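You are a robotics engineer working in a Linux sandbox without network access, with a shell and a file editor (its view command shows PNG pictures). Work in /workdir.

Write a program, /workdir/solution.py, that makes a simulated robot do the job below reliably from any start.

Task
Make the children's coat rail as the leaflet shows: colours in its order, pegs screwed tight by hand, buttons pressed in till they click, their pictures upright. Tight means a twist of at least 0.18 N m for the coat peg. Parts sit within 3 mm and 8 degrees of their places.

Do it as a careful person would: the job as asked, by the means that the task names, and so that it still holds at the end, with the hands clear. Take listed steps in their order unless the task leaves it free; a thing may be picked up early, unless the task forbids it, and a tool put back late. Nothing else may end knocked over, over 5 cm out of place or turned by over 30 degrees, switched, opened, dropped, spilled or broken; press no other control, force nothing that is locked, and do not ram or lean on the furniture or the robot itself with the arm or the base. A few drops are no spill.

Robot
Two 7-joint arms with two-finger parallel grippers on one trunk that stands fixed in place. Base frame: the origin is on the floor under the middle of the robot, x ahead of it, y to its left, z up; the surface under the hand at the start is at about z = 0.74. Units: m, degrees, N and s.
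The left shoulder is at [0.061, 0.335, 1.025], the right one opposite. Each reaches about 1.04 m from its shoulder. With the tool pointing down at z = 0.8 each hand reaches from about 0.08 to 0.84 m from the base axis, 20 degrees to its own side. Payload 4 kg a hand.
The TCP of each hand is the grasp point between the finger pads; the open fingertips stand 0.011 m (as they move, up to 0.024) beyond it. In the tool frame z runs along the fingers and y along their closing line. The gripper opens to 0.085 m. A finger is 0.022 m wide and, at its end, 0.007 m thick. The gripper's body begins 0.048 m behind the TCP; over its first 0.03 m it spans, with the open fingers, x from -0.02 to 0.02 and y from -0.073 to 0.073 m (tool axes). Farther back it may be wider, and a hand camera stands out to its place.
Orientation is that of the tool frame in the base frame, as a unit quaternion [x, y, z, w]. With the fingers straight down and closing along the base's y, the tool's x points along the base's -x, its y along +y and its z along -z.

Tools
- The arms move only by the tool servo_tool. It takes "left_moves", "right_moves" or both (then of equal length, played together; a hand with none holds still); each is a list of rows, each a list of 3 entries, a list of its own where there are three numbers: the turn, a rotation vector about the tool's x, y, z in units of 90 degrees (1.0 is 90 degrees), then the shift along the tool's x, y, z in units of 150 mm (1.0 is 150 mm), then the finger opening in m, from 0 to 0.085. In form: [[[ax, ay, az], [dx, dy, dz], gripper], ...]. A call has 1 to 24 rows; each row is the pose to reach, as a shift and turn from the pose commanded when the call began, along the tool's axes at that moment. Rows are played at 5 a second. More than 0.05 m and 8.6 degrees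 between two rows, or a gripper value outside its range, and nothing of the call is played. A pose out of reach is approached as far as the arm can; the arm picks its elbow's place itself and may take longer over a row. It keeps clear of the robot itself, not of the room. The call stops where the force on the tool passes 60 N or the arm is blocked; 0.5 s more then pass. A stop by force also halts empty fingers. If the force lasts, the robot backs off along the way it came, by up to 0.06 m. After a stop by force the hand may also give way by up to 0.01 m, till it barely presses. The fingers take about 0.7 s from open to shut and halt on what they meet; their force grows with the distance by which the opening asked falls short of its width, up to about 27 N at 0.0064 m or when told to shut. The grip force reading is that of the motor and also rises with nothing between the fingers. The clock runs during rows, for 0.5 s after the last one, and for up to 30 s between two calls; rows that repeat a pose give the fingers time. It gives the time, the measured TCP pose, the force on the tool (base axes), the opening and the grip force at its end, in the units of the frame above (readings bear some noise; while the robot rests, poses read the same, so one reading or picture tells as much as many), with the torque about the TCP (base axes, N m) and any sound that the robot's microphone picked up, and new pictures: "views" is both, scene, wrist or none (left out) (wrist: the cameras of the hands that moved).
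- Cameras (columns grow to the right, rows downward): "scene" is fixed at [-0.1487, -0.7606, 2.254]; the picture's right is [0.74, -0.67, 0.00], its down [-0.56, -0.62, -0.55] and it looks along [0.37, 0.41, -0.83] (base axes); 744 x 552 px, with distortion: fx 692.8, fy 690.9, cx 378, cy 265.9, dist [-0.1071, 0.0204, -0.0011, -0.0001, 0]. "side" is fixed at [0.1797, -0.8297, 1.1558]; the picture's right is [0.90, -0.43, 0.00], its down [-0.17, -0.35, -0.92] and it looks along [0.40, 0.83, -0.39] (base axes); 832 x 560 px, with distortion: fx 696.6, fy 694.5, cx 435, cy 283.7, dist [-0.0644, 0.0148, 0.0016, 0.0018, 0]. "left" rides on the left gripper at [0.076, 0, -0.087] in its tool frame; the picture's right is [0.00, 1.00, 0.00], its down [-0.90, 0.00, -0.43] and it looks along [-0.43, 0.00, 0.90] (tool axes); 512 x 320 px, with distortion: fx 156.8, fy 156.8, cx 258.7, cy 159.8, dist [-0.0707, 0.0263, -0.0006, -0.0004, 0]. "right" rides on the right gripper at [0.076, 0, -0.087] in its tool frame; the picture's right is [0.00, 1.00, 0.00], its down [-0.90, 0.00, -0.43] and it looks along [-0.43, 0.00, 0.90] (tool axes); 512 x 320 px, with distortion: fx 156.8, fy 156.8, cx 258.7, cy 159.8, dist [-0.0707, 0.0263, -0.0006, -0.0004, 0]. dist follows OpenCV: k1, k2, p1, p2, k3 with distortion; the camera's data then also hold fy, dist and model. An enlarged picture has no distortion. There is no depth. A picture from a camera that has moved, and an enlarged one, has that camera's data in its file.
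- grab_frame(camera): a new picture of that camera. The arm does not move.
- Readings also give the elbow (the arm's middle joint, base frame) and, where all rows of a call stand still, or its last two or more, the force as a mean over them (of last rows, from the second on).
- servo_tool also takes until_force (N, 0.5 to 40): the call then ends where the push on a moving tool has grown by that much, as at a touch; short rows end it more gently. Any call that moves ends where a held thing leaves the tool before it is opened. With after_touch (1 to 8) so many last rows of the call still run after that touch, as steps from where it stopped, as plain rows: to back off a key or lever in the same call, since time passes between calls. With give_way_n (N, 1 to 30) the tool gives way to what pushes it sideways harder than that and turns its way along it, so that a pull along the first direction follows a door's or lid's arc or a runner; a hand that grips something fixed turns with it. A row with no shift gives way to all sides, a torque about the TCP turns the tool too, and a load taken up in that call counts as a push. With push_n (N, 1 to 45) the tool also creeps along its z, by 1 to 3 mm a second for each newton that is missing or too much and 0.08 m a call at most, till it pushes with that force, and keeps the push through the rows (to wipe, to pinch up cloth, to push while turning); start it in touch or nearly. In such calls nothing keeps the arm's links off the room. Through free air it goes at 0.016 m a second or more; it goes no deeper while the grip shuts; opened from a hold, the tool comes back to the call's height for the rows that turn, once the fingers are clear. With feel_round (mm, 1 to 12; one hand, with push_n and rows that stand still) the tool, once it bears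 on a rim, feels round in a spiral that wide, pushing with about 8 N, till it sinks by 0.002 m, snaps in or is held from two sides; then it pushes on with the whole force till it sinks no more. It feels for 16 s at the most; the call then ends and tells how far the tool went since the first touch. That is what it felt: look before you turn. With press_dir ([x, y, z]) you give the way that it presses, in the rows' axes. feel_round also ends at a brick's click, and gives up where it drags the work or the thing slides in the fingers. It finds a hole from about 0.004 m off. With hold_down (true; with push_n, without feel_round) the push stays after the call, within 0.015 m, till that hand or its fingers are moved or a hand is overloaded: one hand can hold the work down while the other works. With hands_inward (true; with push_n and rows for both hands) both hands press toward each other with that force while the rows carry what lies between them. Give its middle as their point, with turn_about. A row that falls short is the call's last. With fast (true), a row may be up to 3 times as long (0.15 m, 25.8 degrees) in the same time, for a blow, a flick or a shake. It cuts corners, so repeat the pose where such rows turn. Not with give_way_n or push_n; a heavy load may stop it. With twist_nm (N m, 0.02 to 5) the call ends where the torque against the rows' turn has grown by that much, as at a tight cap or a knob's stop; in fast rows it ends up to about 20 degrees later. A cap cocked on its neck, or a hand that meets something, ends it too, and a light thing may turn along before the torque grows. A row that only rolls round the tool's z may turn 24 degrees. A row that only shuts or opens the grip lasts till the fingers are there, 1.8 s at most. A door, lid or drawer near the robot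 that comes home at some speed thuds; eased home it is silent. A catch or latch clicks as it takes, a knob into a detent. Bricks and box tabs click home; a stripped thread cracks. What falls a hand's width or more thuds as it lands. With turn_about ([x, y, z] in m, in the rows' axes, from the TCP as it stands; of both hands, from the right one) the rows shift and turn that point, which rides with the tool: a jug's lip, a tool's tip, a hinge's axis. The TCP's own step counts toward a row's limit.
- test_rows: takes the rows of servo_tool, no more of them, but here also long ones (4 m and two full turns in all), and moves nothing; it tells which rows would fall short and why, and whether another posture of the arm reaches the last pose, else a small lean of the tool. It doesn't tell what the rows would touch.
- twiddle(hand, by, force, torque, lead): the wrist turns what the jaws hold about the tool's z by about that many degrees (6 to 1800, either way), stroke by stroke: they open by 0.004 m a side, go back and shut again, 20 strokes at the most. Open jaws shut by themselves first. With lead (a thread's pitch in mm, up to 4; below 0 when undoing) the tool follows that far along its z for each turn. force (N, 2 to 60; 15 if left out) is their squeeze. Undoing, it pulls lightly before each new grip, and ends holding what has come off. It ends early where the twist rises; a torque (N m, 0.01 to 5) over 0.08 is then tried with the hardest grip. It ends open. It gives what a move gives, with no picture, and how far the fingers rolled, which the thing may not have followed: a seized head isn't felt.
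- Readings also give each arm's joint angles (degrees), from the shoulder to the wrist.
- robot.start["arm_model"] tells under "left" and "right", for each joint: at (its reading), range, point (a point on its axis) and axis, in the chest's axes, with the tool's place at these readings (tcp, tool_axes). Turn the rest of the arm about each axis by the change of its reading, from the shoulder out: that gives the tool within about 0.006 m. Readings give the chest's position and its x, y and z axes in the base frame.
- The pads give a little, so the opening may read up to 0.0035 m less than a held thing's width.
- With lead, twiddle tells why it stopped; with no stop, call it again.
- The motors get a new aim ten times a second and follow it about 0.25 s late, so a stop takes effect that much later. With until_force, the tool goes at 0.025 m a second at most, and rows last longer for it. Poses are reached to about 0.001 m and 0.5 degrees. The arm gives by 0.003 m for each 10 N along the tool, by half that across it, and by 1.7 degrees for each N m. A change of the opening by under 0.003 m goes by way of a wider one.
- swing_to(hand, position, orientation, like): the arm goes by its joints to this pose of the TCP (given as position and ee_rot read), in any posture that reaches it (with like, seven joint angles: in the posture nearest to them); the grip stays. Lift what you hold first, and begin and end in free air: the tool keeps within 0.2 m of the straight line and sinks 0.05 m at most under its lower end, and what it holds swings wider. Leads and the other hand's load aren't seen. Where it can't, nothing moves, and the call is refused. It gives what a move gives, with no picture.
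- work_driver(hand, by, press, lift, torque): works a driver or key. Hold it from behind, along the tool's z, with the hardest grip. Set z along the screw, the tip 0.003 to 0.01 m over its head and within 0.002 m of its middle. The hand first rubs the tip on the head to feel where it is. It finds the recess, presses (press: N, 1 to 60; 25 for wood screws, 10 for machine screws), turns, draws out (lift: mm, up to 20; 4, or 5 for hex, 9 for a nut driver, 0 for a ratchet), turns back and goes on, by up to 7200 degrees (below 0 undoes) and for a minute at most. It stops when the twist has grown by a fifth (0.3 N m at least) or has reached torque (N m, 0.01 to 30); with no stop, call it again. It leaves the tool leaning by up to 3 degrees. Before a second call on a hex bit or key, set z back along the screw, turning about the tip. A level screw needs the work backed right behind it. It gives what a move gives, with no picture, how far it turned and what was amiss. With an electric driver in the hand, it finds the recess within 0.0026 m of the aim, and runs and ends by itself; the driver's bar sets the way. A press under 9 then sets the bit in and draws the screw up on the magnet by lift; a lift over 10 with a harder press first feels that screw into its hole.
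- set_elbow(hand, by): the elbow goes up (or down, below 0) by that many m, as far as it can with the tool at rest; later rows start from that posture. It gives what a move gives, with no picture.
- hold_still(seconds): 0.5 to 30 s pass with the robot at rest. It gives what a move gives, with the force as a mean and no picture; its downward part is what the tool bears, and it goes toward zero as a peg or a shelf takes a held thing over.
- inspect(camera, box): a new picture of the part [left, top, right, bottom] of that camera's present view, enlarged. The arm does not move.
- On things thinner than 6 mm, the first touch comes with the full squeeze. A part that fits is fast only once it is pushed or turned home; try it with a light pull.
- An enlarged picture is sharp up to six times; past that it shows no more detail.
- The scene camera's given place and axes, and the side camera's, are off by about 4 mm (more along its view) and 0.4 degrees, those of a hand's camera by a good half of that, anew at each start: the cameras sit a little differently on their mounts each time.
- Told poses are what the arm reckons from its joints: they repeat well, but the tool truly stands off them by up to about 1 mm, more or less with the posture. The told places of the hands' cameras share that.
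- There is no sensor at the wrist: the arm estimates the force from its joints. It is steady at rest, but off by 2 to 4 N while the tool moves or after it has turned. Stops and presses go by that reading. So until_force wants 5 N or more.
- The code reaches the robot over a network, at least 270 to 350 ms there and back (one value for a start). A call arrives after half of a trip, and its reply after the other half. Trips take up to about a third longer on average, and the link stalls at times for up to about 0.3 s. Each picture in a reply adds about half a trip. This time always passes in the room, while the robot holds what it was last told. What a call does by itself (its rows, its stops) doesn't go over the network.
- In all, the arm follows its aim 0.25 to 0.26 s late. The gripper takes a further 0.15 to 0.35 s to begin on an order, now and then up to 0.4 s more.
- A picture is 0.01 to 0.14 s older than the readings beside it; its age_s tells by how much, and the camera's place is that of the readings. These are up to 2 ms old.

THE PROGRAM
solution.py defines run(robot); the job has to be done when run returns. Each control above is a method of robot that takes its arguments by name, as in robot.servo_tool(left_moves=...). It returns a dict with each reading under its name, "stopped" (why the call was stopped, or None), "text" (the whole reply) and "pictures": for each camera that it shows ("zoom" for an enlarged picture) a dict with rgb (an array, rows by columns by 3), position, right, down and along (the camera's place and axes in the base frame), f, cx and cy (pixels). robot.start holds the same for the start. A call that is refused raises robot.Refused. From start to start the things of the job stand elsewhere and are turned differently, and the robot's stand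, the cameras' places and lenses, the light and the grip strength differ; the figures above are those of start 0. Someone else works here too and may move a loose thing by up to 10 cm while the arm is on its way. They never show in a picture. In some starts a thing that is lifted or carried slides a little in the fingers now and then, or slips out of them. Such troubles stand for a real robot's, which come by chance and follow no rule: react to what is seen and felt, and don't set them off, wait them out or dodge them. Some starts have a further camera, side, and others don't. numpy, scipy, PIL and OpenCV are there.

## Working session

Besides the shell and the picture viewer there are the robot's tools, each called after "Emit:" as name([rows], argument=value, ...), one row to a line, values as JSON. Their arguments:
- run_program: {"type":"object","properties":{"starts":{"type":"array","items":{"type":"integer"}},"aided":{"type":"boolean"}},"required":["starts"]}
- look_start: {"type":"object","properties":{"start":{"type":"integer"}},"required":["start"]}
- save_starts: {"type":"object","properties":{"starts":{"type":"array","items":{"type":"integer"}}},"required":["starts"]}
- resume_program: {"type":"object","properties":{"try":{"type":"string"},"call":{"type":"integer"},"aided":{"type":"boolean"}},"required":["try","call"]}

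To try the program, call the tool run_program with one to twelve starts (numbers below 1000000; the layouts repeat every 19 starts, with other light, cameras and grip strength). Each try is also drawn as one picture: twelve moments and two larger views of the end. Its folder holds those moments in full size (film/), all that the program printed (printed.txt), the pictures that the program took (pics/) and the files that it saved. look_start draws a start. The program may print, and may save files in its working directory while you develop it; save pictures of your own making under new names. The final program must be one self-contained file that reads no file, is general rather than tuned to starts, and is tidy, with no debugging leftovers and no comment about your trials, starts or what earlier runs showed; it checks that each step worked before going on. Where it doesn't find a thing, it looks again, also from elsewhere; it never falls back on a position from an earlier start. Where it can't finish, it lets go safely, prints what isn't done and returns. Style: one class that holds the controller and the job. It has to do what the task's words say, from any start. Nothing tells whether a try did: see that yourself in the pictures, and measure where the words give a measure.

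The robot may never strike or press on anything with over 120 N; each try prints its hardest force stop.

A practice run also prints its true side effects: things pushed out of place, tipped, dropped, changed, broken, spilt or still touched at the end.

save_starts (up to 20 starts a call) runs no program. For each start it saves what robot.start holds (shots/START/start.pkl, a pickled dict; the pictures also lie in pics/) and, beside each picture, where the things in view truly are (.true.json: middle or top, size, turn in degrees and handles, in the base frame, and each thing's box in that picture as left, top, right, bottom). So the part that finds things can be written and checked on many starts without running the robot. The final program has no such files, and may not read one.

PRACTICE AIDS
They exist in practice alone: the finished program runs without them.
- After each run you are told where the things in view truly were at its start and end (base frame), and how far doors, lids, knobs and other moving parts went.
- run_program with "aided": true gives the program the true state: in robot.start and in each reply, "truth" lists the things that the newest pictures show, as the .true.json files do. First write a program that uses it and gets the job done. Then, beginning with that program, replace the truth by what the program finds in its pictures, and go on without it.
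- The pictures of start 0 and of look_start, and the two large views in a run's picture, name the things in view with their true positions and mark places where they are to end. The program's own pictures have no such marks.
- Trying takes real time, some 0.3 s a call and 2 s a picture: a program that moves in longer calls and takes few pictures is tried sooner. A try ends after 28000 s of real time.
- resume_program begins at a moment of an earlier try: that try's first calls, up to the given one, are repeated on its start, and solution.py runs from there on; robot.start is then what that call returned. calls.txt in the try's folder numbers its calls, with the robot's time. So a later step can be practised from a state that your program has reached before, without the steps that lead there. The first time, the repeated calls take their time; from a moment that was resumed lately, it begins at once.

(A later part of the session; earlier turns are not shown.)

```bash
cd /workdir && sed -n 420,900p job.py
```

```text
    disc = np.dstack([top * MM, left * MM, 0 * top + SHAPES['button'].half])
    tone = sample(view.tone, project(view, apply(face, disc)))

    def spectrum(rings):
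        rings = (rings - rings.mean(1, keepdims=True)) * np.sqrt(radii)
        return np.fft.rfft(rings / (norm(rings) + 1e-9))

    ink = norm(tone - np.median(tone[-3:], axis=(0, 1)), axis=2)
    matches = []
    for polygons in PICTURES:
        drawing = np.zeros((300, 300), np.float32)
        for polygon in polygons:
            cv2.fillPoly(drawing, [np.int32(np.round(np.array(polygon) * 10 + 150))], 1)
        drawn = sample(cv2.GaussianBlur(drawing, (0, 0), 3), np.dstack([-left, top]) * 10 + 150)
        matches.append(np.fft.irfft((spectrum(ink) * spectrum(drawn).conj()).sum(0)))
    match = np.max(matches, axis=0)
    if match.max() > 0.5:
        return face @ pose_of(0, turn(UP, match.argmax()))
    return face @ pose_of(0, turn(AHEAD, 180))


def patches(view, mask, height, least, most):
    """The middles, at this height, of the mask's patches with an area in a range (mm²)."""
    mask = cv2.morphologyEx(mask, cv2.MORPH_OPEN, np.ones((3, 3), np.uint8))
    for contour in cv2.findContours(mask, cv2.RETR_LIST, cv2.CHAIN_APPROX_SIMPLE)[0]:
        moments = cv2.moments(cv2.convexHull(contour))
        if moments['m00'] > 8 and cv2.contourArea(contour, True) < 0:
            point = cast(view, np.array([moments['m10'], moments['m01']]) / moments['m00'], height)
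            if least < moments['m00'] * ((point - view.eye) @ view.axes[2] / view.f / MM) ** 2 < most:
                yield point


class CoatRail:
    """Drives the two arms and builds the rail. A step that goes wrong raises RuntimeError."""

    def __init__(self, robot):
        self.robot = robot
        self.state = dict(robot.start)
        self.arms = {hand: self.make_arm(hand) for hand in SIDES}
        self.hand = 'right'         # the one at work; the other rests
        self.held = None            # the part in it
        self.heard = ''
        self.board = np.eye(4)      # the board's middle, on the floor
        self.layout = None          # mat, table and leaflet, measured in the board's frame
        self.order = None           # the colours from left to right
        self.parts = []
        self.fitted = set()         # (kind, slot)
        self.failed_grasps = []

    # ------------------------------------------------------------ the job

    def build(self):
        try:
            self.get_ready()
            for kind in STEPS:
                for slot in [*range(len(SLOTS))] * 2:
                    self.persist(kind, slot)
                if any((kind, slot) not in self.fitted for slot in range(len(SLOTS))):
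                    break
        except RuntimeError as trouble:
            print('Stopped:', trouble)
        self.finish()

    def get_ready(self):
        for hand in SIDES:
            self.straighten(hand)
        self.find_board()
        for hand in SIDES:
            self.calibrate(hand)
        self.measure_layout()
        self.read_leaflet()
        self.search(self.all_found)

    def persist(self, kind, slot):
        for _ in range(4):
            if (kind, slot) in self.fitted:
                return
            try:
                self.mount(kind, slot)
            except RuntimeError as trouble:
                print(f'{self.order[slot]} place, {kind}: {trouble}')
                self.recover()

    def mount(self, kind, slot):
        """Brings a part to its seat, by way of a free spot as often as it takes, and fits it."""
        seat = self.seat(kind, slot)
        part = self.choose(kind, slot)
        for other in self.loose_near(seat, 0.05, part):
            self.clear_away(other)
        for _ in range(4):
            self.take(part, seat)
            plan = self.plan_put(self.hand, part, part.grip, seat)
            if plan and plan.final:
                self.insert(seat, plan.tool)
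                self.fitted.add((kind, slot))
                return
            self.set_down()
        raise RuntimeError('found no hold from which it can be fitted')

    def clear_away(self, part):
        self.take(part, None)
        self.set_down()

    def recover(self):
        """Frees the hand after a failed step, and looks for whatever it has lost."""
        lost = self.held and not self.gripping()
        try:
            if self.held and not lost:
                self.set_down()
            else:
                self.let_go()
            if lost:
                above = self.tool()[:3, 3] * LEVEL + (TABLE + 0.21) * UP
                self.travel(pointing_down(above, 30 * SIDES[self.hand], 15), 0.085)
                for box in HALVES:
                    self.scan(self.picture(box), thorough=True)
        except RuntimeError as trouble:
            print('While recovering:', trouble)
            if self.held:
                self.lower(0.2)
                self.let_go()

    def finish(self):
        try:
            self.recover()
            self.rest()
        except RuntimeError as trouble:
            print('The hand could not withdraw:', trouble)
        undone = [f'{kind} {slot + 1}' for kind in STEPS for slot in range(len(SLOTS))
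                  if (kind, slot) not in self.fitted]
        print('Not done (counted from the left): ' + ', '.join(undone) if undone else 'The rail is finished.')

    def seat(self, kind, slot):
        shape = SHAPES[kind]
        return self.board @ pose_of([shape.row, SLOTS[slot], shape.base + shape.half])

    # ------------------------------------------------------------ taking, fitting and setting down

    def take(self, part, seat):
        """Goes to a part, measures it twice on the way in, grasps it and lifts it."""
        for _ in range(6):
            self.study(part)
            self.raise_elbow()
            plan = self.plan_pick(part, seat)
            if not plan:
                self.make_way(part, seat)
                continue
            self.failed_grasps.append(plan)
            if self.close_in(part, plan):
                break
            self.failed_grasps.pop()
        else:
            raise RuntimeError('found no way to grasp it')
        tool = part.pose @ inv(plan.grip)
        self.approach(backed(tool, POISE - 0.004), tool, step=0.004)
        if apart(self.tool(), tool)[0] > 0.003:
            raise RuntimeError('the fingers met something')
        self.set_fingers(0)
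        part.grip = inv(self.tool()) @ part.pose
        part.grip[1, 3] = 0
        self.held = part
        if not self.gripping():
            self.held = None
            raise RuntimeError('the fingers did not close on it')
        self.failed_grasps.pop()
        self.forget(part)
        self.move(shifted(self.tool(), 0.025 * UP), 0.008)
        self.measure_grip()

    def close_in(self, part, plan):
        """Brings the open fingers over the part; False if it doesn't lie as the plan took it to."""
        def as_planned():
            self.measure(part)
            tool = part.pose @ inv(plan.grip)
            distance, degrees = apart(tool, plan.tool)
            return distance < 0.01 and degrees < 8 and self.room_to_grasp(part, tool, self.obstacles(part)) > -0.0005

        self.use(plan.hand)
        self.travel(backed(plan.tool, LOOK), 2 * SHAPES[part.kind].radius + GAP)
        self.scan(self.picture(MIDDLE), near=part.pose[:3, 3])
        if not as_planned():
            return False
        self.move(backed(part.pose @ inv(plan.grip), POISE))
        return as_planned()

    def make_way(self, part, seat):
        """With no grasp to be had, moves a neighbour aside, or else starts from fresh postures."""
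        for other in self.loose_near(part.pose, 0.11, part) if seat is not None else []:
            if self.plan_pick(other, None):
                return self.clear_away(other)
        self.rest()
        for hand in SIDES:
            self.straighten(hand)

    def insert(self, seat, tool):
        """Puts the held part into its seat, makes it fast and checks it."""
        part = self.held
        for attempt in range(3):
            self.travel(self.viewpoint(part, tool))
            seat = self.measure_seat(part.kind, seat)
            tool = self.line_up(part, seat, tool)
            if self.press_home(part, tool, feel=attempt > 0):
                break
        else:
            raise RuntimeError('it does not go in')
        tight = part.kind != 'peg' or self.screw()
        self.let_go()
        self.check_seated(part, seat)
        if not tight:
            raise RuntimeError('the peg did not come tight')
        part.loose = False

    def line_up(self, part, seat, tool):
        """Brings the part down to just over its seat, and gives the tool pose that puts it in."""
        entry = SHAPES[part.kind].entry
        for attempt in range(4):
            self.measure_grip()
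            if not self.fit_to_insert(part, part.grip):
                raise RuntimeError('it has shifted in the fingers')
            if part.kind != 'button':
                seat = stood(seat[:3, 3], UP, (tool @ part.grip)[:3, 0])
            tool = seat @ inv(part.grip)
            high, low = (shifted(tool, (entry + gap) * UP) for gap in (0.014, 0.004))
            distance, degrees = apart(self.tool(), low)
            if attempt == 3 or (distance < 0.0015 and degrees < 1):
                break
            # The last stretch is straight down, so that the joints' friction acts as it will in the seat.
            self.traverse(path(self.tool(), high, 0.015) + path(high, low, 0.004))
        return tool

    def press_home(self, part, tool, feel):
        """Lowers the part into its seat. A button has to click; a peg stops at the thread's start."""
        shape = SHAPES[part.kind]
        allowed = shape.entry + 0.001 if part.kind == 'peg' else 0.002
        self.heard = ''

        def short():
            return self.tool()[2, 3] - tool[2, 3]

        self.approach(shifted(tool, (shape.entry + 0.003) * UP), shifted(tool, -0.003 * UP))
        if feel and short() > allowed:
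            self.push(10, feel_round=3)
        if part.kind != 'button':
            return short() < allowed
        if 'snap' not in self.heard and short() < shape.entry - 0.002:
            self.push(15)
        return 'snap' in self.heard

    def screw(self):
        """Turns the peg down its stud; True once the twist has risen to tight."""
        rolled = 0
        for _ in range(6):
            torque = TIGHT if rolled < 2200 else STILL_TIGHT
            reply = self.call('twiddle', hand=self.hand, by=900, force=15, torque=torque, lead=THREAD)
            rolled += reply.get('fingers rolled', 0)
            if 'hold nothing' in (reply['stopped'] or ''):
                raise RuntimeError('the peg has left the fingers')
            if 'rose to the torque' in (reply['stopped'] or ''):
                return True
        return False

    def set_down(self):
        """Stands or lays the held part on a free spot that both hands reach."""
        part = self.held
        plan = self.plan_put(self.hand, part, part.grip, None)
        if not plan:
            raise RuntimeError('found no spot to set it down')
        self.travel(shifted(plan.tool, 0.025 * UP))
        self.measure_grip()
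        now = self.tool() @ part.grip
        self.lower(now[2, 3] - rest_height(SHAPES[part.kind], now[:3, 2]) - self.ground(now[:3, 3]) + 0.002)
        self.let_go()

    def let_go(self):
        """Opens the fingers and draws the hand up; a part that was in them is noted where it stays."""
        part, still_held = self.held, self.gripping()
        if part:
            self.held = None
            if still_held or self.state[self.hand + '_gripper_width'] > 2 * SHAPES[part.kind].radius:
                part.pose = self.tool() @ part.grip
                part.sightings, part.sure = [Record(way=-UP, score=1, pose=part.pose)], True
                self.parts.append(part)
        arm = self.arms[self.hand]
        width = self.state[self.hand + '_gripper_width']
        if arm.opening == 0:
            self.set_fingers(min(0.085, width + 0.010 if width > 0.02 else 0.06))
        rise = CRUISE + 0.01 - apply(self.tool(), hull(arm.opening))[:, 2].min()
        if rise > 0:
            self.move(shifted(self.tool(), max(rise, 0.06) * UP), 0.015)

    # ------------------------------------------------------------ planning

    def plan_pick(self, part, seat):
        """The best hand and grasp that are clear of everything and leave a way on."""
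        obstacles, things = self.obstacles(part), self.things(part) + self.margins()
        cloud = hull(2 * SHAPES[part.kind].radius + GAP)
        options = sorted(self.grasps(part, seat), key=lambda option: option.cost)
        for first in range(0, len(options), 40):
            batch = [option for option in options[first:first + 40]
                     if self.room_to_grasp(part, option.tool, obstacles) > 0]
            for option in batch:
                option.cost += crowding(apply(option.tool, cloud), things)
            for option in sorted(batch, key=lambda option: option.cost):
                hand, look = option.hand, backed(option.tool, LOOK)
                way = self.route(hand, self.tool(hand), self.joints(hand), look, cloud, self.obstacles())
                joints = way and self.rehearsed(hand, way.joints, path(look, option.tool))
                if joints is not None and self.plan_put(hand, part, option.grip, seat if option.direct else None,
                                                        (option.tool, joints), only_final=option.direct):
                    return option
        return None

    def grasps(self, part, seat):
        """Grasps across a part's axis within reach, costed by the handling that they leave to do."""
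        shape, axis = SHAPES[part.kind], part.pose[:3, 2]
        held_at = apply(part.pose, shape.hold * UP)
        level = unit(np.cross(UP, axis)) if abs(axis[2]) < 0.999 else LEFT
        tip = fingertip(2 * shape.radius)
        for spin, pitch in product(range(0, 360, 15), (0, 12, 18, 24, 30, 37, 45, 55, 68, 90, 112, 135)):
            for sign, at_corner in product((1, -1) if pitch else (1,), (False, True)):
                y = turn(axis, spin) @ level
                z = turn(y, sign * pitch) @ -axis
                lean = angle(z, -UP)
                if lean > 50 or (at_corner and (part.kind != 'collar' or not pitch)):
                    continue
                rotation = np.column_stack([np.cross(y, z), y, z])
                # A leaning hand takes a thin collar with the lower corners of its pads.
                spot = [-sign * 0.007, 0, tip - 0.0012] if at_corner else [0, 0, tip - shape.depth]
                tool = pose_of(held_at - rotation @ spot, rotation)
                grip = inv(tool) @ part.pose
                failed = [old.hand for old in self.failed_grasps if norm(old.tool[:3, 3] - tool[:3, 3]) < 0.02
                          for _ in range(1 + 2 * (abs(old.tool[:3, 1] @ y) > 0.9))]
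                cost = (lean + pitch) / 30 + 10 * (pitch > STEEPEST) + at_corner
                for hand in SIDES:
                    if self.stretch(hand, tool) < REACH:
                        effort = cost + self.strain(hand, tool) + 2 * failed.count(hand)
                        yield Record(hand=hand, tool=tool, grip=grip, direct=False, cost=effort + 10)
                        if seat is not None and not pitch and self.stretch(hand, seat @ inv(grip)) < REACH:
                            effort += self.strain(hand, seat @ inv(grip)) if part.kind == 'button' else 0
                            yield Record(hand=hand, tool=tool, grip=grip, direct=True, cost=effort)

    def plan_put(self, hand, part, grip, seat, start=None, only_final=False):
        """The tool pose that puts a part, held so, into its seat, or failing that on a free spot."""
        shape = SHAPES[part.kind]
        tool, joints = start or (self.tool(hand), self.joints(hand))
        axis = DOWN @ grip[:3, 2]
        lying = angle(axis, UP) > STEEPEST
        rest_axis = unit(axis * LEVEL) if lying else UP
        level = swing(axis, rest_axis) @ DOWN
        rotations = [turn(UP, yaw) @ level for yaw in range(0, 360, 15)]
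        groups = []
        if seat is not None and self.fit_to_insert(part, grip):
            upright = [(seat @ inv(grip))[:3, :3]] if part.kind == 'button' else rotations
            groups.append((True, seat[:3, 3], upright))
        if not only_final:
            groups += [(False, spot + rest_height(shape, rest_axis) * UP, rotations) for spot in self.free_spots(part)]
        obstacles, things = self.obstacles(part), self.things(part)
        fingers = np.vstack([hull(2 * shape.radius), hull(2 * shape.radius + 0.010)])
        cloud = np.vstack([hull(2 * shape.radius), apply(grip, skin(shape))])
        for final, centre, choices in groups:
            options = []
            for rotation in choices:
                goal = pose_of(centre - rotation @ grip[:3, 3], rotation)
                points = apply(goal, fingers)
                if self.stretch(hand, goal) < REACH and clearance(points, obstacles) > -0.001:
                    # A part laid down points sideways, where a leaning hand gets at it best.
                    cost = self.strain(hand, goal) + crowding(points, things) + 3 * abs(rotation[0] @ grip[:3, 2])
                    options.append((cost + abs(wrap(yaw_of(goal) - yaw_of(tool))) / 200, goal))
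            for _, goal in sorted(options, key=lambda option: option[0])[:8]:
                hover = self.viewpoint(part, goal, cloud) if final else shifted(goal, 0.025 * UP)
                way = self.route(hand, tool, joints, hover, cloud, obstacles)
                if way and self.rehearsed(hand, way.joints, path(hover, goal)) is not None:
                    return Record(tool=goal, final=final)
        return None

    @staticmethod
    def fit_to_insert(part, grip):
        """Whether the part lies straight enough in the fingers; a peg must also be on the wrist's axis."""
        pitch = angle(grip[:3, 2], -UP)
        return pitch < 3 and abs(grip[0, 3]) < 0.0015 if part.kind == 'peg' else pitch < 7

    def viewpoint(self, part, tool, cloud=None):
        """A clear pose over the seat from which the camera sees it past the held part."""
        cloud = self.cloud() if cloud is None else cloud
        for height in np.arange(0.02, 0.09, 0.01):
            pose = shifted(tool, (SHAPES[part.kind].entry + height) * UP - 0.028 * tool[:3, 0])
            if clearance(apply(pose, cloud), self.obstacles(part)) > 0.004:
                break
        return pose

    def free_spots(self, part):
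        """The roomiest few places on the table between the robot and the mat."""
        front = apply(self.board, self.layout.mat[0][0] * AHEAD)[0]
        others = [other.pose[:3, 3] for other in self.parts if other is not part]
        spots = [np.array([front - x, y, TABLE]) for x in (0.07, 0.12) for y in np.linspace(-0.18, 0.18, 7)]

        def merit(spot):
            room = min([0.13] + [norm((spot - other) * LEVEL) for other in others])
            return room - 0.1 * abs(spot[1]) + 0.1 * spot[0]

        return sorted(spots, key=merit, reverse=True)[:3]

    def route(self, hand, start, joints, goal, cloud, obstacles):
        """Legs up, across and down to a pose that the hand and the arm can follow, or None."""
        height = CRUISE - min((cloud @ pose[2, :3]).min() for pose in (start, goal))
        for lift, long_way in product((0, 0.02, 0.04), (False, True)):
            above = [shifted(pose, max(0, height + lift - pose[2, 3]) * UP) for pose in (start, goal)]
            legs = [path(start, above[0], 0.02), path(*above, long_way=long_way), path(above[1], goal, 0.02)]
            if (all(clearance(apply(pose, cloud), obstacles) > 0.006 for pose in legs[1])
                    and all(clearance(apply(pose, cloud), obstacles) > 0 for pose in legs[2])):
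                end = self.rehearsed(hand, joints, sum(legs, []))
                if end is not None:
                    needed = [above[0][2, 3] > start[2, 3] + MM, True, above[1][2, 3] > goal[2, 3] + MM]
                    return Record(legs=[leg for leg, need in zip(legs, needed) if need], joints=end)
                if long_way:
                    break
        return None

    def rehearsed(self, hand, joints, poses):
        """The joint angles after these poses, if the arm keeps clear of the room and of the resting arm."""
        x, y, z = REST
        other = block(np.diag([1, -SIDES[hand], 1, 1]), (-1, x + 0.11), (y - 0.11, 1), (z - 0.04, 2))
        return rehearse(self.arms[hand], joints, poses, self.room() + [other])

    def room_to_grasp(self, part, tool, obstacles):
        """The clearance of the hand on its way in to a grasp, and as it closes."""
        width = 2 * SHAPES[part.kind].radius
        open_hand = hull(width + GAP)
        return clearance(apply(tool, np.vstack([hull(width)] + [open_hand - back * UP for back in (0, 0.02, 0.05)])),
                         obstacles)

    def stretch(self, hand, tool):
        """The distance from the shoulder to the wrist once the tool is lifted from this pose."""
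        return norm(backed(tool, WRIST)[:3, 3] + 0.07 * UP - self.arms[hand].points[1])

    def strain(self, hand, tool):
        """A cost for a stretched arm, and for a camera that is not toward the robot's middle."""
        return 15 * max(0, self.stretch(hand, tool) - 0.64) + abs((SIDES[hand] * yaw_of(tool) + 30) % 360 - 80) / 150

    def room(self):
        """What the whole arm keeps clear of: the table, whatever stands beside it, leaflet and shelf."""
        far, board, layout = (-2, 2), self.board, self.layout
        room = [block(board, far, far, (0, TABLE + 0.0007)), block(board, (0.09, 2), far, (HEADROOM + 0.015, 2))]
        if layout:
            room += [block(board, far, (-2, layout.table[0] + 0.01), (0, 2)),
                     block(board, far, (layout.table[1] - 0.01, 2), (0, 2)),
                     block(layout.leaflet, (-0.005, 0.1), np.add(layout.leaflet_ends, [-0.005, 0.005]), (-0.01, 0.35))]
        return room

    def things(self, but=None):
        """The parts, studs and leaflet as obstacles."""
        studs = [drum(self.board @ pose_of([STUD_ROW, y, BOARD + 0.011]), SHAPES['stud']) for y in SLOTS]
        return [drum(part.pose, SHAPES[part.kind]) for part in self.parts if part is not but] + studs + self.room()[2:]

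    def obstacles(self, but=None):
        (x, y), board = BOARD_HALF, self.board
        fixed = [block(board, (-x - 0.002, x + 0.002), (-y, y), (0, BOARD + 0.0007))]
        fixed += [block(board, (-x - 0.014, x + 0.014), (end - 0.026, end + 0.026), (0, BOARD - 0.002))
                  for end in (-y + 0.009, y - 0.009)]
        if self.layout:
            fixed.append(block(board, *(self.layout.mat + [-0.001, 0.001]), (0, MAT + 0.0007)))
        return fixed + self.room()[:2] + self.things(but)

    def margins(self):
        """The strip behind the mat, where other people's things may lie, is best kept out of."""
        return [block(self.board, (self.layout.mat[0][1] + 0.02, 2), (-2, 2), (0, CRUISE))]

    def ground(self, point):
        """The height of the surface under a point."""
        x, y, _ = apply(inv(self.board), point)
        (front, back), (right, left) = self.layout.mat
        if abs(x) < BOARD_HALF[0] and abs(y) < BOARD_HALF[1]:
            return BOARD
        return MAT if front < x < back and right < y < left else TABLE

    # ------------------------------------------------------------ finding the workplace

    def find_board(self):
        x, y = BOARD_HALF
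        curves = [circle(SHAPES['socket'].radius, 0, 0.003)] * len(SLOTS)
        curves = [(points + [SOCKET_ROW, slot, 0], tangents) for (points, tangents), slot in zip(curves, SLOTS)]
        corners = np.array([(-x, -y, 0), (-x, y, 0), (x, y, 0), (x, -y, 0)])
```

```bash
cd /workdir && sed -n 900,1380p job.py
```

```text
        corners = np.array([(-x, -y, 0), (-x, y, 0), (x, y, 0), (x, -y, 0)])
        curves += [(np.linspace(a, b, 20), np.tile(unit(b - a), (20, 1))) for a, b in zip(corners, np.roll(corners, 1, 0))]
        points, tangents = map(np.vstack, zip(*curves))
        self.board = pose_of([0.55, 0, 0])
        for ahead, side in product((0.55, 0.45), (0, -0.15, 0.15)):
            self.use('left' if side > 0 else 'right')
            self.travel(pointing_down([ahead, side, TABLE + 0.24], 0, 8), 0.085)
            view = self.picture(MIDDLE)
            guesses = [pose_of([ahead, side, BOARD], turn(UP, yaw)) for yaw in range(-10, 11, 2)]
            found = [(*sweep(view, apply(pose, points), tangents @ pose[:3, :3].T, 0.14, 0.002), pose) for pose in guesses]
            score, shift, pose = max(found, key=lambda one: one[0])
            if score > 0.3:
                self.board = shifted(pose, shift - BOARD * UP)
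                return
        raise RuntimeError('cannot find the board')

    def calibrate(self, hand):
        """Zeroes an arm's height on the board, then finds from sights of the sockets how its camera
        sits and where this arm has the board."""
        self.use(hand)
        arm, side = self.arms[hand], SIDES[hand]
        spot = apply(self.board, [0, 0.044 * side, BOARD + fingertip(0) + 0.012])
        self.travel(pointing_down(spot, 30 * side), 0)
        if not self.lower(0.035):
            raise RuntimeError('cannot feel the board')
        self.picture(MIDDLE)
        arm.offset[2] += BOARD + fingertip(0) - self.tool()[2, 3]
        sights = []
        for yaw, height in ((15, 0.07), (15, 0.18), (100, 0.12), (190, 0.18), (190, 0.07)):
            over = apply(self.board, [SOCKET_ROW, SLOTS[2 - side], BOARD + height])
            self.travel(pointing_down(over, yaw * side), 0.085)
            for y in SLOTS[1 - side:4 - side]:
                socket = np.array([SOCKET_ROW, y, BOARD])
                if self.in_sight(apply(self.board, socket)):
                    view = self.close_up(apply(self.board, socket), 0.035)
                    _, pose = slide(view, SHAPES['socket'], self.board @ pose_of(socket), 0.014)
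                    score, pose = fit_level(view, SHAPES['socket'], pose, 0.005)
                    if score > 0.5:
                        sights.append((view, socket, project(view, pose[:3, 3])))
        if len(sights) < 7:
            raise RuntimeError('cannot make out the sockets')
        spread = np.array([0.003] * 3 + [0.005] * 3 + [0.02, 0.02, 0.03])

        def board_of(scaled):
            x, y, yaw = (scaled * spread)[6:]
            return shifted(self.board @ pose_of(0, turn(UP, np.degrees(yaw))), [x, y, 0])

        def misses(scaled):
            fix, board = (scaled * spread)[:6], board_of(scaled)
            return np.concatenate([scaled] + [
                (project(corrected(view, fix), apply(board, socket)) - pixel) * (view.eye[2] - BOARD) / view.f / (0.2 * MM)
                for view, socket, pixel in sights])

        scaled = least_squares(misses, np.zeros(9), loss='soft_l1').x
        arm.camera_fix = (scaled * spread)[:6]
        arm.offset[:2] -= (scaled * spread)[6:8]
        self.board[:3, :3] = board_of(scaled)[:3, :3]

    def measure_layout(self):
        """Finds the edges of mat, table and leaflet: each is where wood begins or ends."""
        views = []

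        def edge(x, y, way, half_width, height, wood):
            steps = np.arange(0, 0.4, MM)
            lines = [x, y, height] + steps[:, None, None] * way + np.linspace(-1, 1, 25)[:, None] * half_width * np.cross(UP, way)
            pixels = [project(view, apply(self.board, lines)) for view in views]
            seen = sum(inside(view, at).sum(1) for view, at in zip(views, pixels))
            wooden = sum((inside(view, at) * sample(view.wood, at)).sum(1) for view, at in zip(views, pixels))
            changed = (seen > 0) & ((wooden > seen / 2) == wood) | (seen == 0) & (not wood)
            runs = np.flatnonzero(np.convolve(changed, np.ones(8), 'valid') == 8)
            return np.dot([x, y, 0], np.abs(way)) + way.sum() * steps[runs[0]] if len(runs) else np.nan

        for sideways in (0.25, 0.12, 0.36):
            views += self.tour(sideways)
            x, y = BOARD_HALF
            front, back = (edge(s * (x + 0.02), 0, s * AHEAD, y, MAT, True) for s in (-1, 1))
            right, left = (edge(0, s * (y + 0.03), s * LEFT, 0.09, MAT, True) for s in (-1, 1))
            table = [edge(-0.1, end + 0.02 * s, s * LEFT, 0.1, TABLE, False) for s, end in ((-1, right), (1, left))]
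            foot = edge(back + 0.008, 0, AHEAD, 0.15, TABLE + 0.001, False)
            ends = [edge(foot + 0.006, 0, s * LEFT, 0.002, TABLE + 0.009, True) for s in (-1, 1)]
            if np.isfinite([front, back, right, left, foot, *table, *ends]).all():
                self.layout = Record(mat=np.array([[front, back], [right, left]]), table=table, leaflet_ends=ends,
                                     leaflet=self.board @ pose_of([foot, 0, TABLE], turn(LEFT, LEAFLET_LEAN)))
                return
        raise RuntimeError('cannot make out the mat and the leaflet')

    def read_leaflet(self):
        """Reads the order of the colours from the last two of the three panels in the bottom row."""
        self.use('right')
        right, left = self.layout.leaflet_ends
        width = (left - right) / 3
        for aside, panel in product((0, -0.06), (0.52, 1.5)):
            middle = apply(self.layout.leaflet, [0, right + panel * width, 0.055])
            self.travel(pointing_down(middle + [-0.13, aside, 0.14], -10, 30), 0.085)
            view = self.close_up(middle, 0.05)
            along, up = np.meshgrid(np.linspace(-0.46, 0.46, 240) * width, np.linspace(-0.03, 0.03, 100))
            pixels = project(view, middle + np.dstack([0 * up, along, up]) @ self.layout.leaflet[:3, :3].T)
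            places = {colour: along[sample(mask, pixels) > 0] for colour, mask in view.colours.items()}
            if min(map(len, places.values())) > 25:
                order = sorted(places, key=lambda colour: -np.median(places[colour]))
                gaps = -np.diff([np.median(places[colour]) for colour in order])
                if gaps.min() > 0.6 * gaps.max():
                    self.order = order
                    return
        raise RuntimeError('cannot read the leaflet')

    # ------------------------------------------------------------ finding the parts

    def tour(self, sideways):
        """Takes both hands over the table in turn, and yields what they see."""
        for hand in sorted(SIDES, key=lambda hand: hand != self.hand):
            self.use(hand)
            for ahead, height, lean in ((-0.19, 0.24, 0), (-0.02, 0.21, 0), (0.14, 0.18, 15)):
                place = apply(self.board, [ahead, sideways * SIDES[hand], TABLE + height])
                self.raise_elbow()
                for yaw in (10, 30, 50):
                    if self.travel(pointing_down(place, yaw * SIDES[hand], lean), 0.085, optional=True):
                        yield from map(self.picture, HALVES)
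                        break

    def search(self, enough):
        """Looks the table over, from other places each time, until there is enough."""
        for sideways, thorough in ((0.25, False), (0.07, True), (0.36, True), (0.2, True)):
            for view in self.tour(sideways) if not enough() else []:
                self.scan(view, thorough=thorough)
                if thorough and enough():
                    return

    def all_found(self):
        return all(sum(part.kind == kind for part in self.parts) >= len(SLOTS) for kind in STEPS)

    def choose(self, kind, slot):
        """The part for a slot. Of the pegs, one that lies on the board goes first, then the leftmost."""
        colour = None if kind == 'peg' else self.order[slot]
        wanted = len(SLOTS) - sum(done == 'peg' for done, _ in self.fitted) if kind == 'peg' else 1

        def fitting():
            return [part for part in self.parts if part.loose and (part.kind, part.colour) == (kind, colour)]

        self.search(lambda: len(fitting()) >= wanted)
        if not fitting():
            raise RuntimeError('cannot find it')
        return max(fitting(), key=lambda part: (self.ground(part.pose[:3, 3]) == BOARD, part.pose[1, 3]))

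    def loose_near(self, pose, distance, but):
        def away(part):
            return norm((part.pose - pose)[:2, 3])

        return sorted((part for part in self.parts if part.loose and part is not but and away(part) < distance), key=away)

    def scan(self, view, near=None, thorough=False):
        """Takes a close look at whatever in a wide view is not yet known to be there."""
        leads = [(('button', 'collar'), colour, point) for colour, mask in view.colours.items()
                 for point in patches(view, mask, MAT + 0.006, 200, 4000)]
        leads += [(('peg',), None, point) for point in self.peg_leads(view, thorough)]
        for kinds, colour, point in leads:
            ray = unit(point - view.eye)
            slack = 0.008 if near is not None and norm(point - near) < 0.12 else 0.022
            known = any(norm(np.cross(ray, part.pose[:3, 3] - view.eye)) < (slack if part.loose else 0.03)
                        for part in self.parts if part.colour == colour and part.kind in kinds)
            if not known and self.on_table(point):
                self.examine(kinds, colour, point)
        for point in patches(view, view.wood, MAT + 0.005, 15, 150):
            on_mat = all(self.ground(point + 0.02 * way) == MAT for way in (AHEAD, -AHEAD, LEFT, -LEFT))
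            if on_mat and not any(norm(part.pose[:3, 3] - point) < SHAPES[part.kind].radius for part in self.parts):
                self.examine_dowel(point)

    def on_table(self, point):
        x, y, _ = apply(inv(self.board), point)
        foot = apply(inv(self.board), self.layout.leaflet[:3, 3])[0]
        before_leaflet = self.layout.leaflet_ends[0] < y < self.layout.leaflet_ends[1]
        return self.layout.table[0] < y < self.layout.table[1] and x < foot + (0.03 if before_leaflet else 0.12)

    def peg_leads(self, view, thorough):
        """Places where the edges look like a standing peg or, if thorough, a leaning or lying one."""
        shape, leads = SHAPES['peg'], []
        for axes, reach in [([UP], 0.024)] + [(tilted_axes((45, 86), 20), 0.04)] * thorough:
            for x, y in product(np.arange(0.2, 1, 2 * reach), np.arange(-0.72, 0.73, 2 * reach)):
                centre = np.array([x, y, MAT + 0.02])
                if inside(view, project(view, centre), -30) and self.on_table(centre - reach * AHEAD):
                    poses = [stood([x, y, self.ground(centre) + rest_height(shape, axis)], axis) for axis in axes]
                    score, pose = max((slide(view, shape, pose, reach, 0.002) for pose in poses), key=lambda s: s[0])
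                    head = project(view, apply(pose, 0.02 * UP + circle(0.008, 0, 1)[0]))
                    if score > 0.3 and (sample(view.wood, head[None]) & ~sample(view.colours['yellow'], head[None])).mean() > 0.7:
                        leads.append((score, pose[:3, 3]))
        return [point for _, point in sorted(leads, key=lambda lead: -lead[0])[:8]]

    def examine(self, kinds, colour, point, expected=None):
        """Looks closely at a place for a part of these kinds, and notes and returns the one found."""
        view = self.close_up(point, 0.05)

        def resting(kind, axis):
            centre = cast(view, project(view, point), self.ground(point) + rest_height(SHAPES[kind], axis))
            return kind, stood(centre, axis)

        first = [(expected.kind, expected.pose)] if expected else [resting(kind, UP) for kind in kinds]
        fits = best_fits(view, first, 0.014)
        if fits[0].score < 0.65 or not lies_flat(fits[0].pose):
            axes = [UP] + (tilted_axes((45, 86), 24) if 'peg' in kinds else tilted_axes((27, 60, 90), 12))
            fits += best_fits(view, [resting(kind, axis) for kind in kinds for axis in axes], 0.014)
        best = max(fits, key=lambda found: found.score)
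        body = project(view, apply(best.pose, 0.85 * skin(SHAPES[best.kind])))
        if best.score < 0.5 or sample(view.colours.get(colour, view.wood), body[None]).mean() < 0.5:
            return None
        part = self.record(best.kind, colour, best.pose)
        if part.loose:
            self.update(part, view, [found for found in fits if found.kind == part.kind])
        return part

    def examine_dowel(self, point):
        """Notes one of the pins that stand on the mat, which the fingertips have to miss."""
        view, shape = self.close_up(point, 0.025), SHAPES['dowel']
        score, pose = fit_level(view, shape, slide(view, shape, pose_of(point), 0.006, 0.0007)[1])
        top, around = (project(view, apply(pose, circle(radius, shape.half, 1)[0]))[None] for radius in (0.002, 0.006))
        if score > 0.35 and sample(view.wood, top).mean() > 0.7 and sample(view.bare, around).mean() > 0.55:
            self.record('dowel', None, pose).pose = pose

    def record(self, kind, colour, pose):
        """The record of a part, made if there is none yet."""
        for part in self.parts:
            if (part.kind, part.colour) == (kind, colour) and (colour or apart(part.pose, pose)[0] < 0.025):
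                return part
        self.parts.append(Record(kind=kind, colour=colour, pose=pose, loose=kind != 'dowel', grip=None,
                                 sightings=[], sure=False))
        return self.parts[-1]

    def update(self, part, view, fits):
        """Takes the fit that sights from other sides bear out: in one picture, a tilted part
        has the outline of its mirror image."""
        way = unit(view.eye - fits[0].pose[:3, 3])

        def support(found):
            return max([0] + [old.score for old in part.sightings if angle(old.way, way) > 15
                              and apart(old.pose, found.pose)[0] < 0.012
                              and abs(old.pose[:3, 2] @ found.pose[:3, 2]) > np.cos(np.radians(12))])

        best = max(fits, key=lambda found: found.score + 0.4 * support(found))
        part.sure = lies_flat(best.pose) or support(best) > 0.45
        part.sightings += [Record(way=way, score=found.score, pose=found.pose) for found in fits]
        pose = self.bed(view, SHAPES[part.kind], best.pose)
        if part.kind == 'button':
            part.pose = read_face(view, pose)
        else:
            part.pose = stood(pose[:3, 3], pose[:3, 2], part.pose[:3, 0])

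    def bed(self, view, shape, pose):
        """Sharpens a pose by the knowledge that the part rests on a surface, mostly flat."""
        flat = lies_flat(pose)
        if flat:
            pose = stood(pose[:3, 3], UP * np.sign(pose[2, 2]))
        lowest = min(apply(pose, skin(shape)), key=lambda point: point[2])
        height = self.ground(pose[:3, 3] if flat else lowest) + rest_height(shape, pose[:3, 2])
        if abs(height - pose[2, 3]) > 0.0055:
            return pose
        pose = pose_of(cast(view, project(view, pose[:3, 3]), height), pose[:3, :3])
        return fit(view, shape, pose, 1e-6, [1e-6 if flat else 0.02] * 2, (1, 0.7, 0.5))[1]

    def study(self, part):
        """Looks at a part from further sides while its pose is in doubt."""
        for back, aside in ((0.04, -0.08), (0.04, 0.08), (0.1, 0)):
            if not part.sure:
                self.use('left' if part.pose[1, 3] > 0 else 'right')
                over = part.pose[:3, 3] + [-back, aside, 0.11]
                if self.travel(pointing_down(over, 15 * SIDES[self.hand], 10), 0.085, optional=True):
                    self.measure(part)

    def forget(self, part):
        self.parts = [other for other in self.parts if other is not part]

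    def measure(self, part):
        """Measures a part where it is thought to lie. If it is gone, looks about and gives up the try."""
        if not self.in_sight(part.pose[:3, 3]):
            return
        if self.examine((part.kind,), part.colour, part.pose[:3, 3], part) is not part:
            self.forget(part)
            self.move(backed(self.tool(), 0.04))
            for box in HALVES:
                self.scan(self.picture(box))
            raise RuntimeError('it is not where it was')

    def measure_grip(self):
        """Measures how the held part lies in the fingers: between the pads it can only shift and pitch."""
        part = self.held
        shape = SHAPES[part.kind]
        view = self.close_up((self.tool() @ part.grip)[:3, 3], 0.035)
        tool, pivot = self.tool(), pose_of(shape.hold * UP)
        axis = unit(part.grip[:3, 2] * [1, 0, 1])
        expected = tool @ pose_of(part.grip[:3, 3], np.column_stack([np.cross(LEFT, axis), LEFT, axis]))
        for pitches, reach in (([0], 0.004), (range(-48, 49, 8), 0.014)):
            guesses = [(part.kind, expected @ pivot @ pose_of(0, turn(LEFT, pitch)) @ inv(pivot)) for pitch in pitches]
            best = best_fits(view, guesses, reach, tilt=(1e-6, 0.1))[0]
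            if best.score > 0.55:
                break
        if best.score < 0.4 or not self.gripping():
            raise RuntimeError('cannot see it between the fingers')
        pose = best.pose
        if angle(pose[:3, 2], -tool[:3, 2]) < 2:
            _, pose = fit_level(view, shape, stood(pose[:3, 3], -tool[:3, 2]), 0.005)
        pose = stood(pose[:3, 3], pose[:3, 2], (tool @ part.grip)[:3, 0])
        if part.kind == 'button' and angle(pose[:3, 2], unit(view.eye - pose[:3, 3])) < 70:
            pose = read_face(view, pose)
        part.grip = inv(tool) @ pose

    def measure_seat(self, kind, seat):
        """Measures the socket or stud with the camera of the hand that is about to meet it."""
        mark = SHAPES['socket' if kind == 'button' else 'stud']
        top = BOARD if kind == 'button' else BOARD + 0.015
        pose = pose_of(seat[:3, 3] * LEVEL + (top - mark.half) * UP)
        view = self.close_up(pose[:3, 3], 0.025)
        score, pose = fit_level(view, mark, slide(view, mark, pose, 0.004, 0.0005)[1])
        if score < 0.4:
            raise RuntimeError('cannot make out its place on the board')
        return shifted(seat, (pose - seat)[:3, 3] * LEVEL)

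    def check_seated(self, part, seat):
        shape = SHAPES[part.kind]
        view = self.close_up(seat[:3, 3], 0.04)
        best = best_fits(view, [(part.kind, seat)], 0.005)[0]
        if best.score < 0.4 or apart(best.pose, seat)[0] > 0.004 or not lies_flat(best.pose):
            raise RuntimeError('it does not sit in its place')
        part.pose = fit_level(view, shape, seat)[1]
        if part.kind == 'button' and apart(read_face(view, part.pose), seat)[1] > 7:
            raise RuntimeError('its picture is not upright')

    # ------------------------------------------------------------ the cameras

    def picture(self, box):
        """An enlarged view from the working hand. Its camera's place tells the tool's better than the readings do."""
        arm = self.arms[self.hand]
        view = make_view(self.call('inspect', camera=self.hand, box=box)['pictures']['zoom'])
        arm.misreading = (self.told_pose(self.hand) - pose_of(view.eye, view.axes.T) @ inv(CAMERA))[:3, 3]
        view.eye += arm.offset
        return corrected(view, arm.camera_fix)

    def whole_view(self):
        """The camera of the working hand as it stands now."""
        arm = self.arms[self.hand]
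        camera = self.tool() @ CAMERA
        return Record(eye=camera[:3, 3], axes=camera[:3, :3].T, f=arm.f, centre=arm.centre, size=arm.size)

    def in_sight(self, point):
        column, row = project(self.whole_view(), point)
        return 40 < column < 470 and 30 < row < 200

    def close_up(self, point, half_height):
        view = self.whole_view()
        half = max(27, view.f * half_height / max(0.05, (point - view.eye) @ view.axes[2])) * np.array([1.6, 1])
        half = np.minimum(half, view.size / 2)
        middle = np.clip(project(view, point), half, view.size - half)
        return self.picture([int(round(edge)) for edge in (*(middle - half), *(middle + half))])

    # ------------------------------------------------------------ the arms

    def make_arm(self, hand):
        model, picture = self.state['arm_model'][hand], self.state['pictures'][hand]
        chest = pose_of(self.state['chest position'], np.transpose(self.state['chest axes']))
        return Record(at=np.array(model['at']), points=apply(chest, model['point']),
                      axes=unit(np.array(model['axis']) @ chest[:3, :3].T),
                      tool=chest @ pose_of(model['tcp'], np.transpose(model['tool_axes'])),
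                      f=picture['f'], centre=np.array([picture['cx'], picture['cy']]),
                      size=np.array(picture['rgb'].shape[1::-1]), camera_fix=np.zeros(6),
                      offset=np.zeros(3), misreading=np.zeros(3), opening=0.085)

    def call(self, control, **arguments):
        try:
            reply = getattr(self.robot, control)(**arguments)
        except self.robot.Refused as refusal:
            raise RuntimeError(f'{control} was refused: {refusal}') from refusal
        self.state.update(reply)
        self.heard += str(reply.get('heard', ''))
        return reply

    def told_pose(self, hand):
        return pose_of(self.state[hand + '_position'], Rotation.from_quat(self.state[hand + '_ee_rot']).as_matrix())

    def tool(self, hand=None):
        arm = self.arms[hand or self.hand]
        return shifted(self.told_pose(hand or self.hand), arm.offset - arm.misreading)

    def joints(self, hand):
        return np.radians(self.state[hand + '_joint angles'])

    def gripping(self):
        width = self.state[self.hand + '_gripper_width']
        return self.held is not None and abs(width - 2 * SHAPES[self.held.kind].radius) < 0.004

    def cloud(self):
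        """Points of the working hand and of what it holds."""
        if not self.held:
            return hull(self.arms[self.hand].opening)
        shape = SHAPES[self.held.kind]
        return np.vstack([hull(2 * shape.radius), apply(self.held.grip, skin(shape))])

    def follow(self, poses, **options):
        """Plays poses as rows; gives the reason if the robot stopped short."""
        for first in range(0, len(poses), 24):
            steps = [inv(self.tool()) @ pose for pose in poses[first:first + 24]]
            rows = [[(rotvec(step[:3, :3]) / (np.pi / 2)).tolist(), (step[:3, 3] / 0.15).tolist(),
                     self.arms[self.hand].opening] for step in steps]
            stopped = self.call('servo_tool', **{self.hand + '_moves': rows}, **options)['stopped']
            if self.held and not self.gripping():
                raise RuntimeError('it has slipped out of the fingers')
            if stopped:
                return stopped
        return None

    def traverse(self, poses):
        stopped = self.follow(poses)
        if stopped or apart(self.tool(), poses[-1])[0] > 0.015:
            raise RuntimeError(f'the hand did not get through: {stopped or "it fell short"}')

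    def move(self, goal, step=0.02):
        self.traverse(path(self.tool(), goal, step))

    def travel(self, goal, opening=None, optional=False):
        """Goes to a pose over the top of everything on the table."""
        arm = self.arms[self.hand]
        cloud = self.cloud() if opening is None else np.vstack([self.cloud(), hull(opening)])
        way = self.route(self.hand, self.tool(), self.joints(self.hand), goal, cloud, self.obstacles())
        if not way and not optional:
            raise RuntimeError('found no way there')
        for leg in way.legs if way else []:
            if opening is not None and (leg is way.legs[-1] or norm((leg[-1] - self.tool())[:2, 3]) > 0.005):
                arm.opening = opening
            self.traverse(leg)
        return way is not None

    def approach(self, *goals, step=0.002):
        """Goes gently through these poses until the hand or its load touches; True if it did."""
        poses = sum((path(start, goal, step) for start, goal in zip((self.tool(),) + goals, goals)), [])
        return bool(self.follow(poses, until_force=8))

    def lower(self, most):
        return self.approach(shifted(self.tool(), -most * UP))

    def push(self, newtons, **options):
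        self.follow([self.tool()] * 5, push_n=newtons, **options)

    def set_fingers(self, opening):
        self.arms[self.hand].opening = opening
        self.follow([self.tool()])

    def rest_pose(self, hand):
        return pointing_down(REST * [1, SIDES[hand], 1], 45 * SIDES[hand])

    def rest(self):
        if apart(self.tool(), self.rest_pose(self.hand))[0] > 0.03:
            self.raise_elbow()
            self.travel(self.rest_pose(self.hand), 0.085)
            self.raise_elbow()

    def use(self, hand):
        if hand != self.hand:
            self.rest()
            self.hand = hand

    def straighten(self, hand):
        """Swings an arm to its rest, with the elbow up and every joint well inside its range."""
        pose = self.rest_pose(hand)
        self.call('swing_to', hand=hand, position=pose[:3, 3].tolist(), like=REST_JOINTS,
                  orientation=Rotation.from_matrix(pose[:3, :3]).as_quat().tolist())

    def raise_elbow(self):
        """Brings the working arm's elbow back up when it has drifted to a side."""
        points = arm_state(self.arms[self.hand], self.joints(self.hand))[2]
        if abs(unit(np.cross(UP, points[5] - points[1])) @ (points[3] - points[1])) > 0.07:
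            self.call('set_elbow', hand=self.hand, by=0.1)


def crowding(points, things):
    """A cost for coming near to things."""
    return 150 * max(0, 0.015 - clearance(points, things))


def run(robot):
    CoatRail(robot).build()
```

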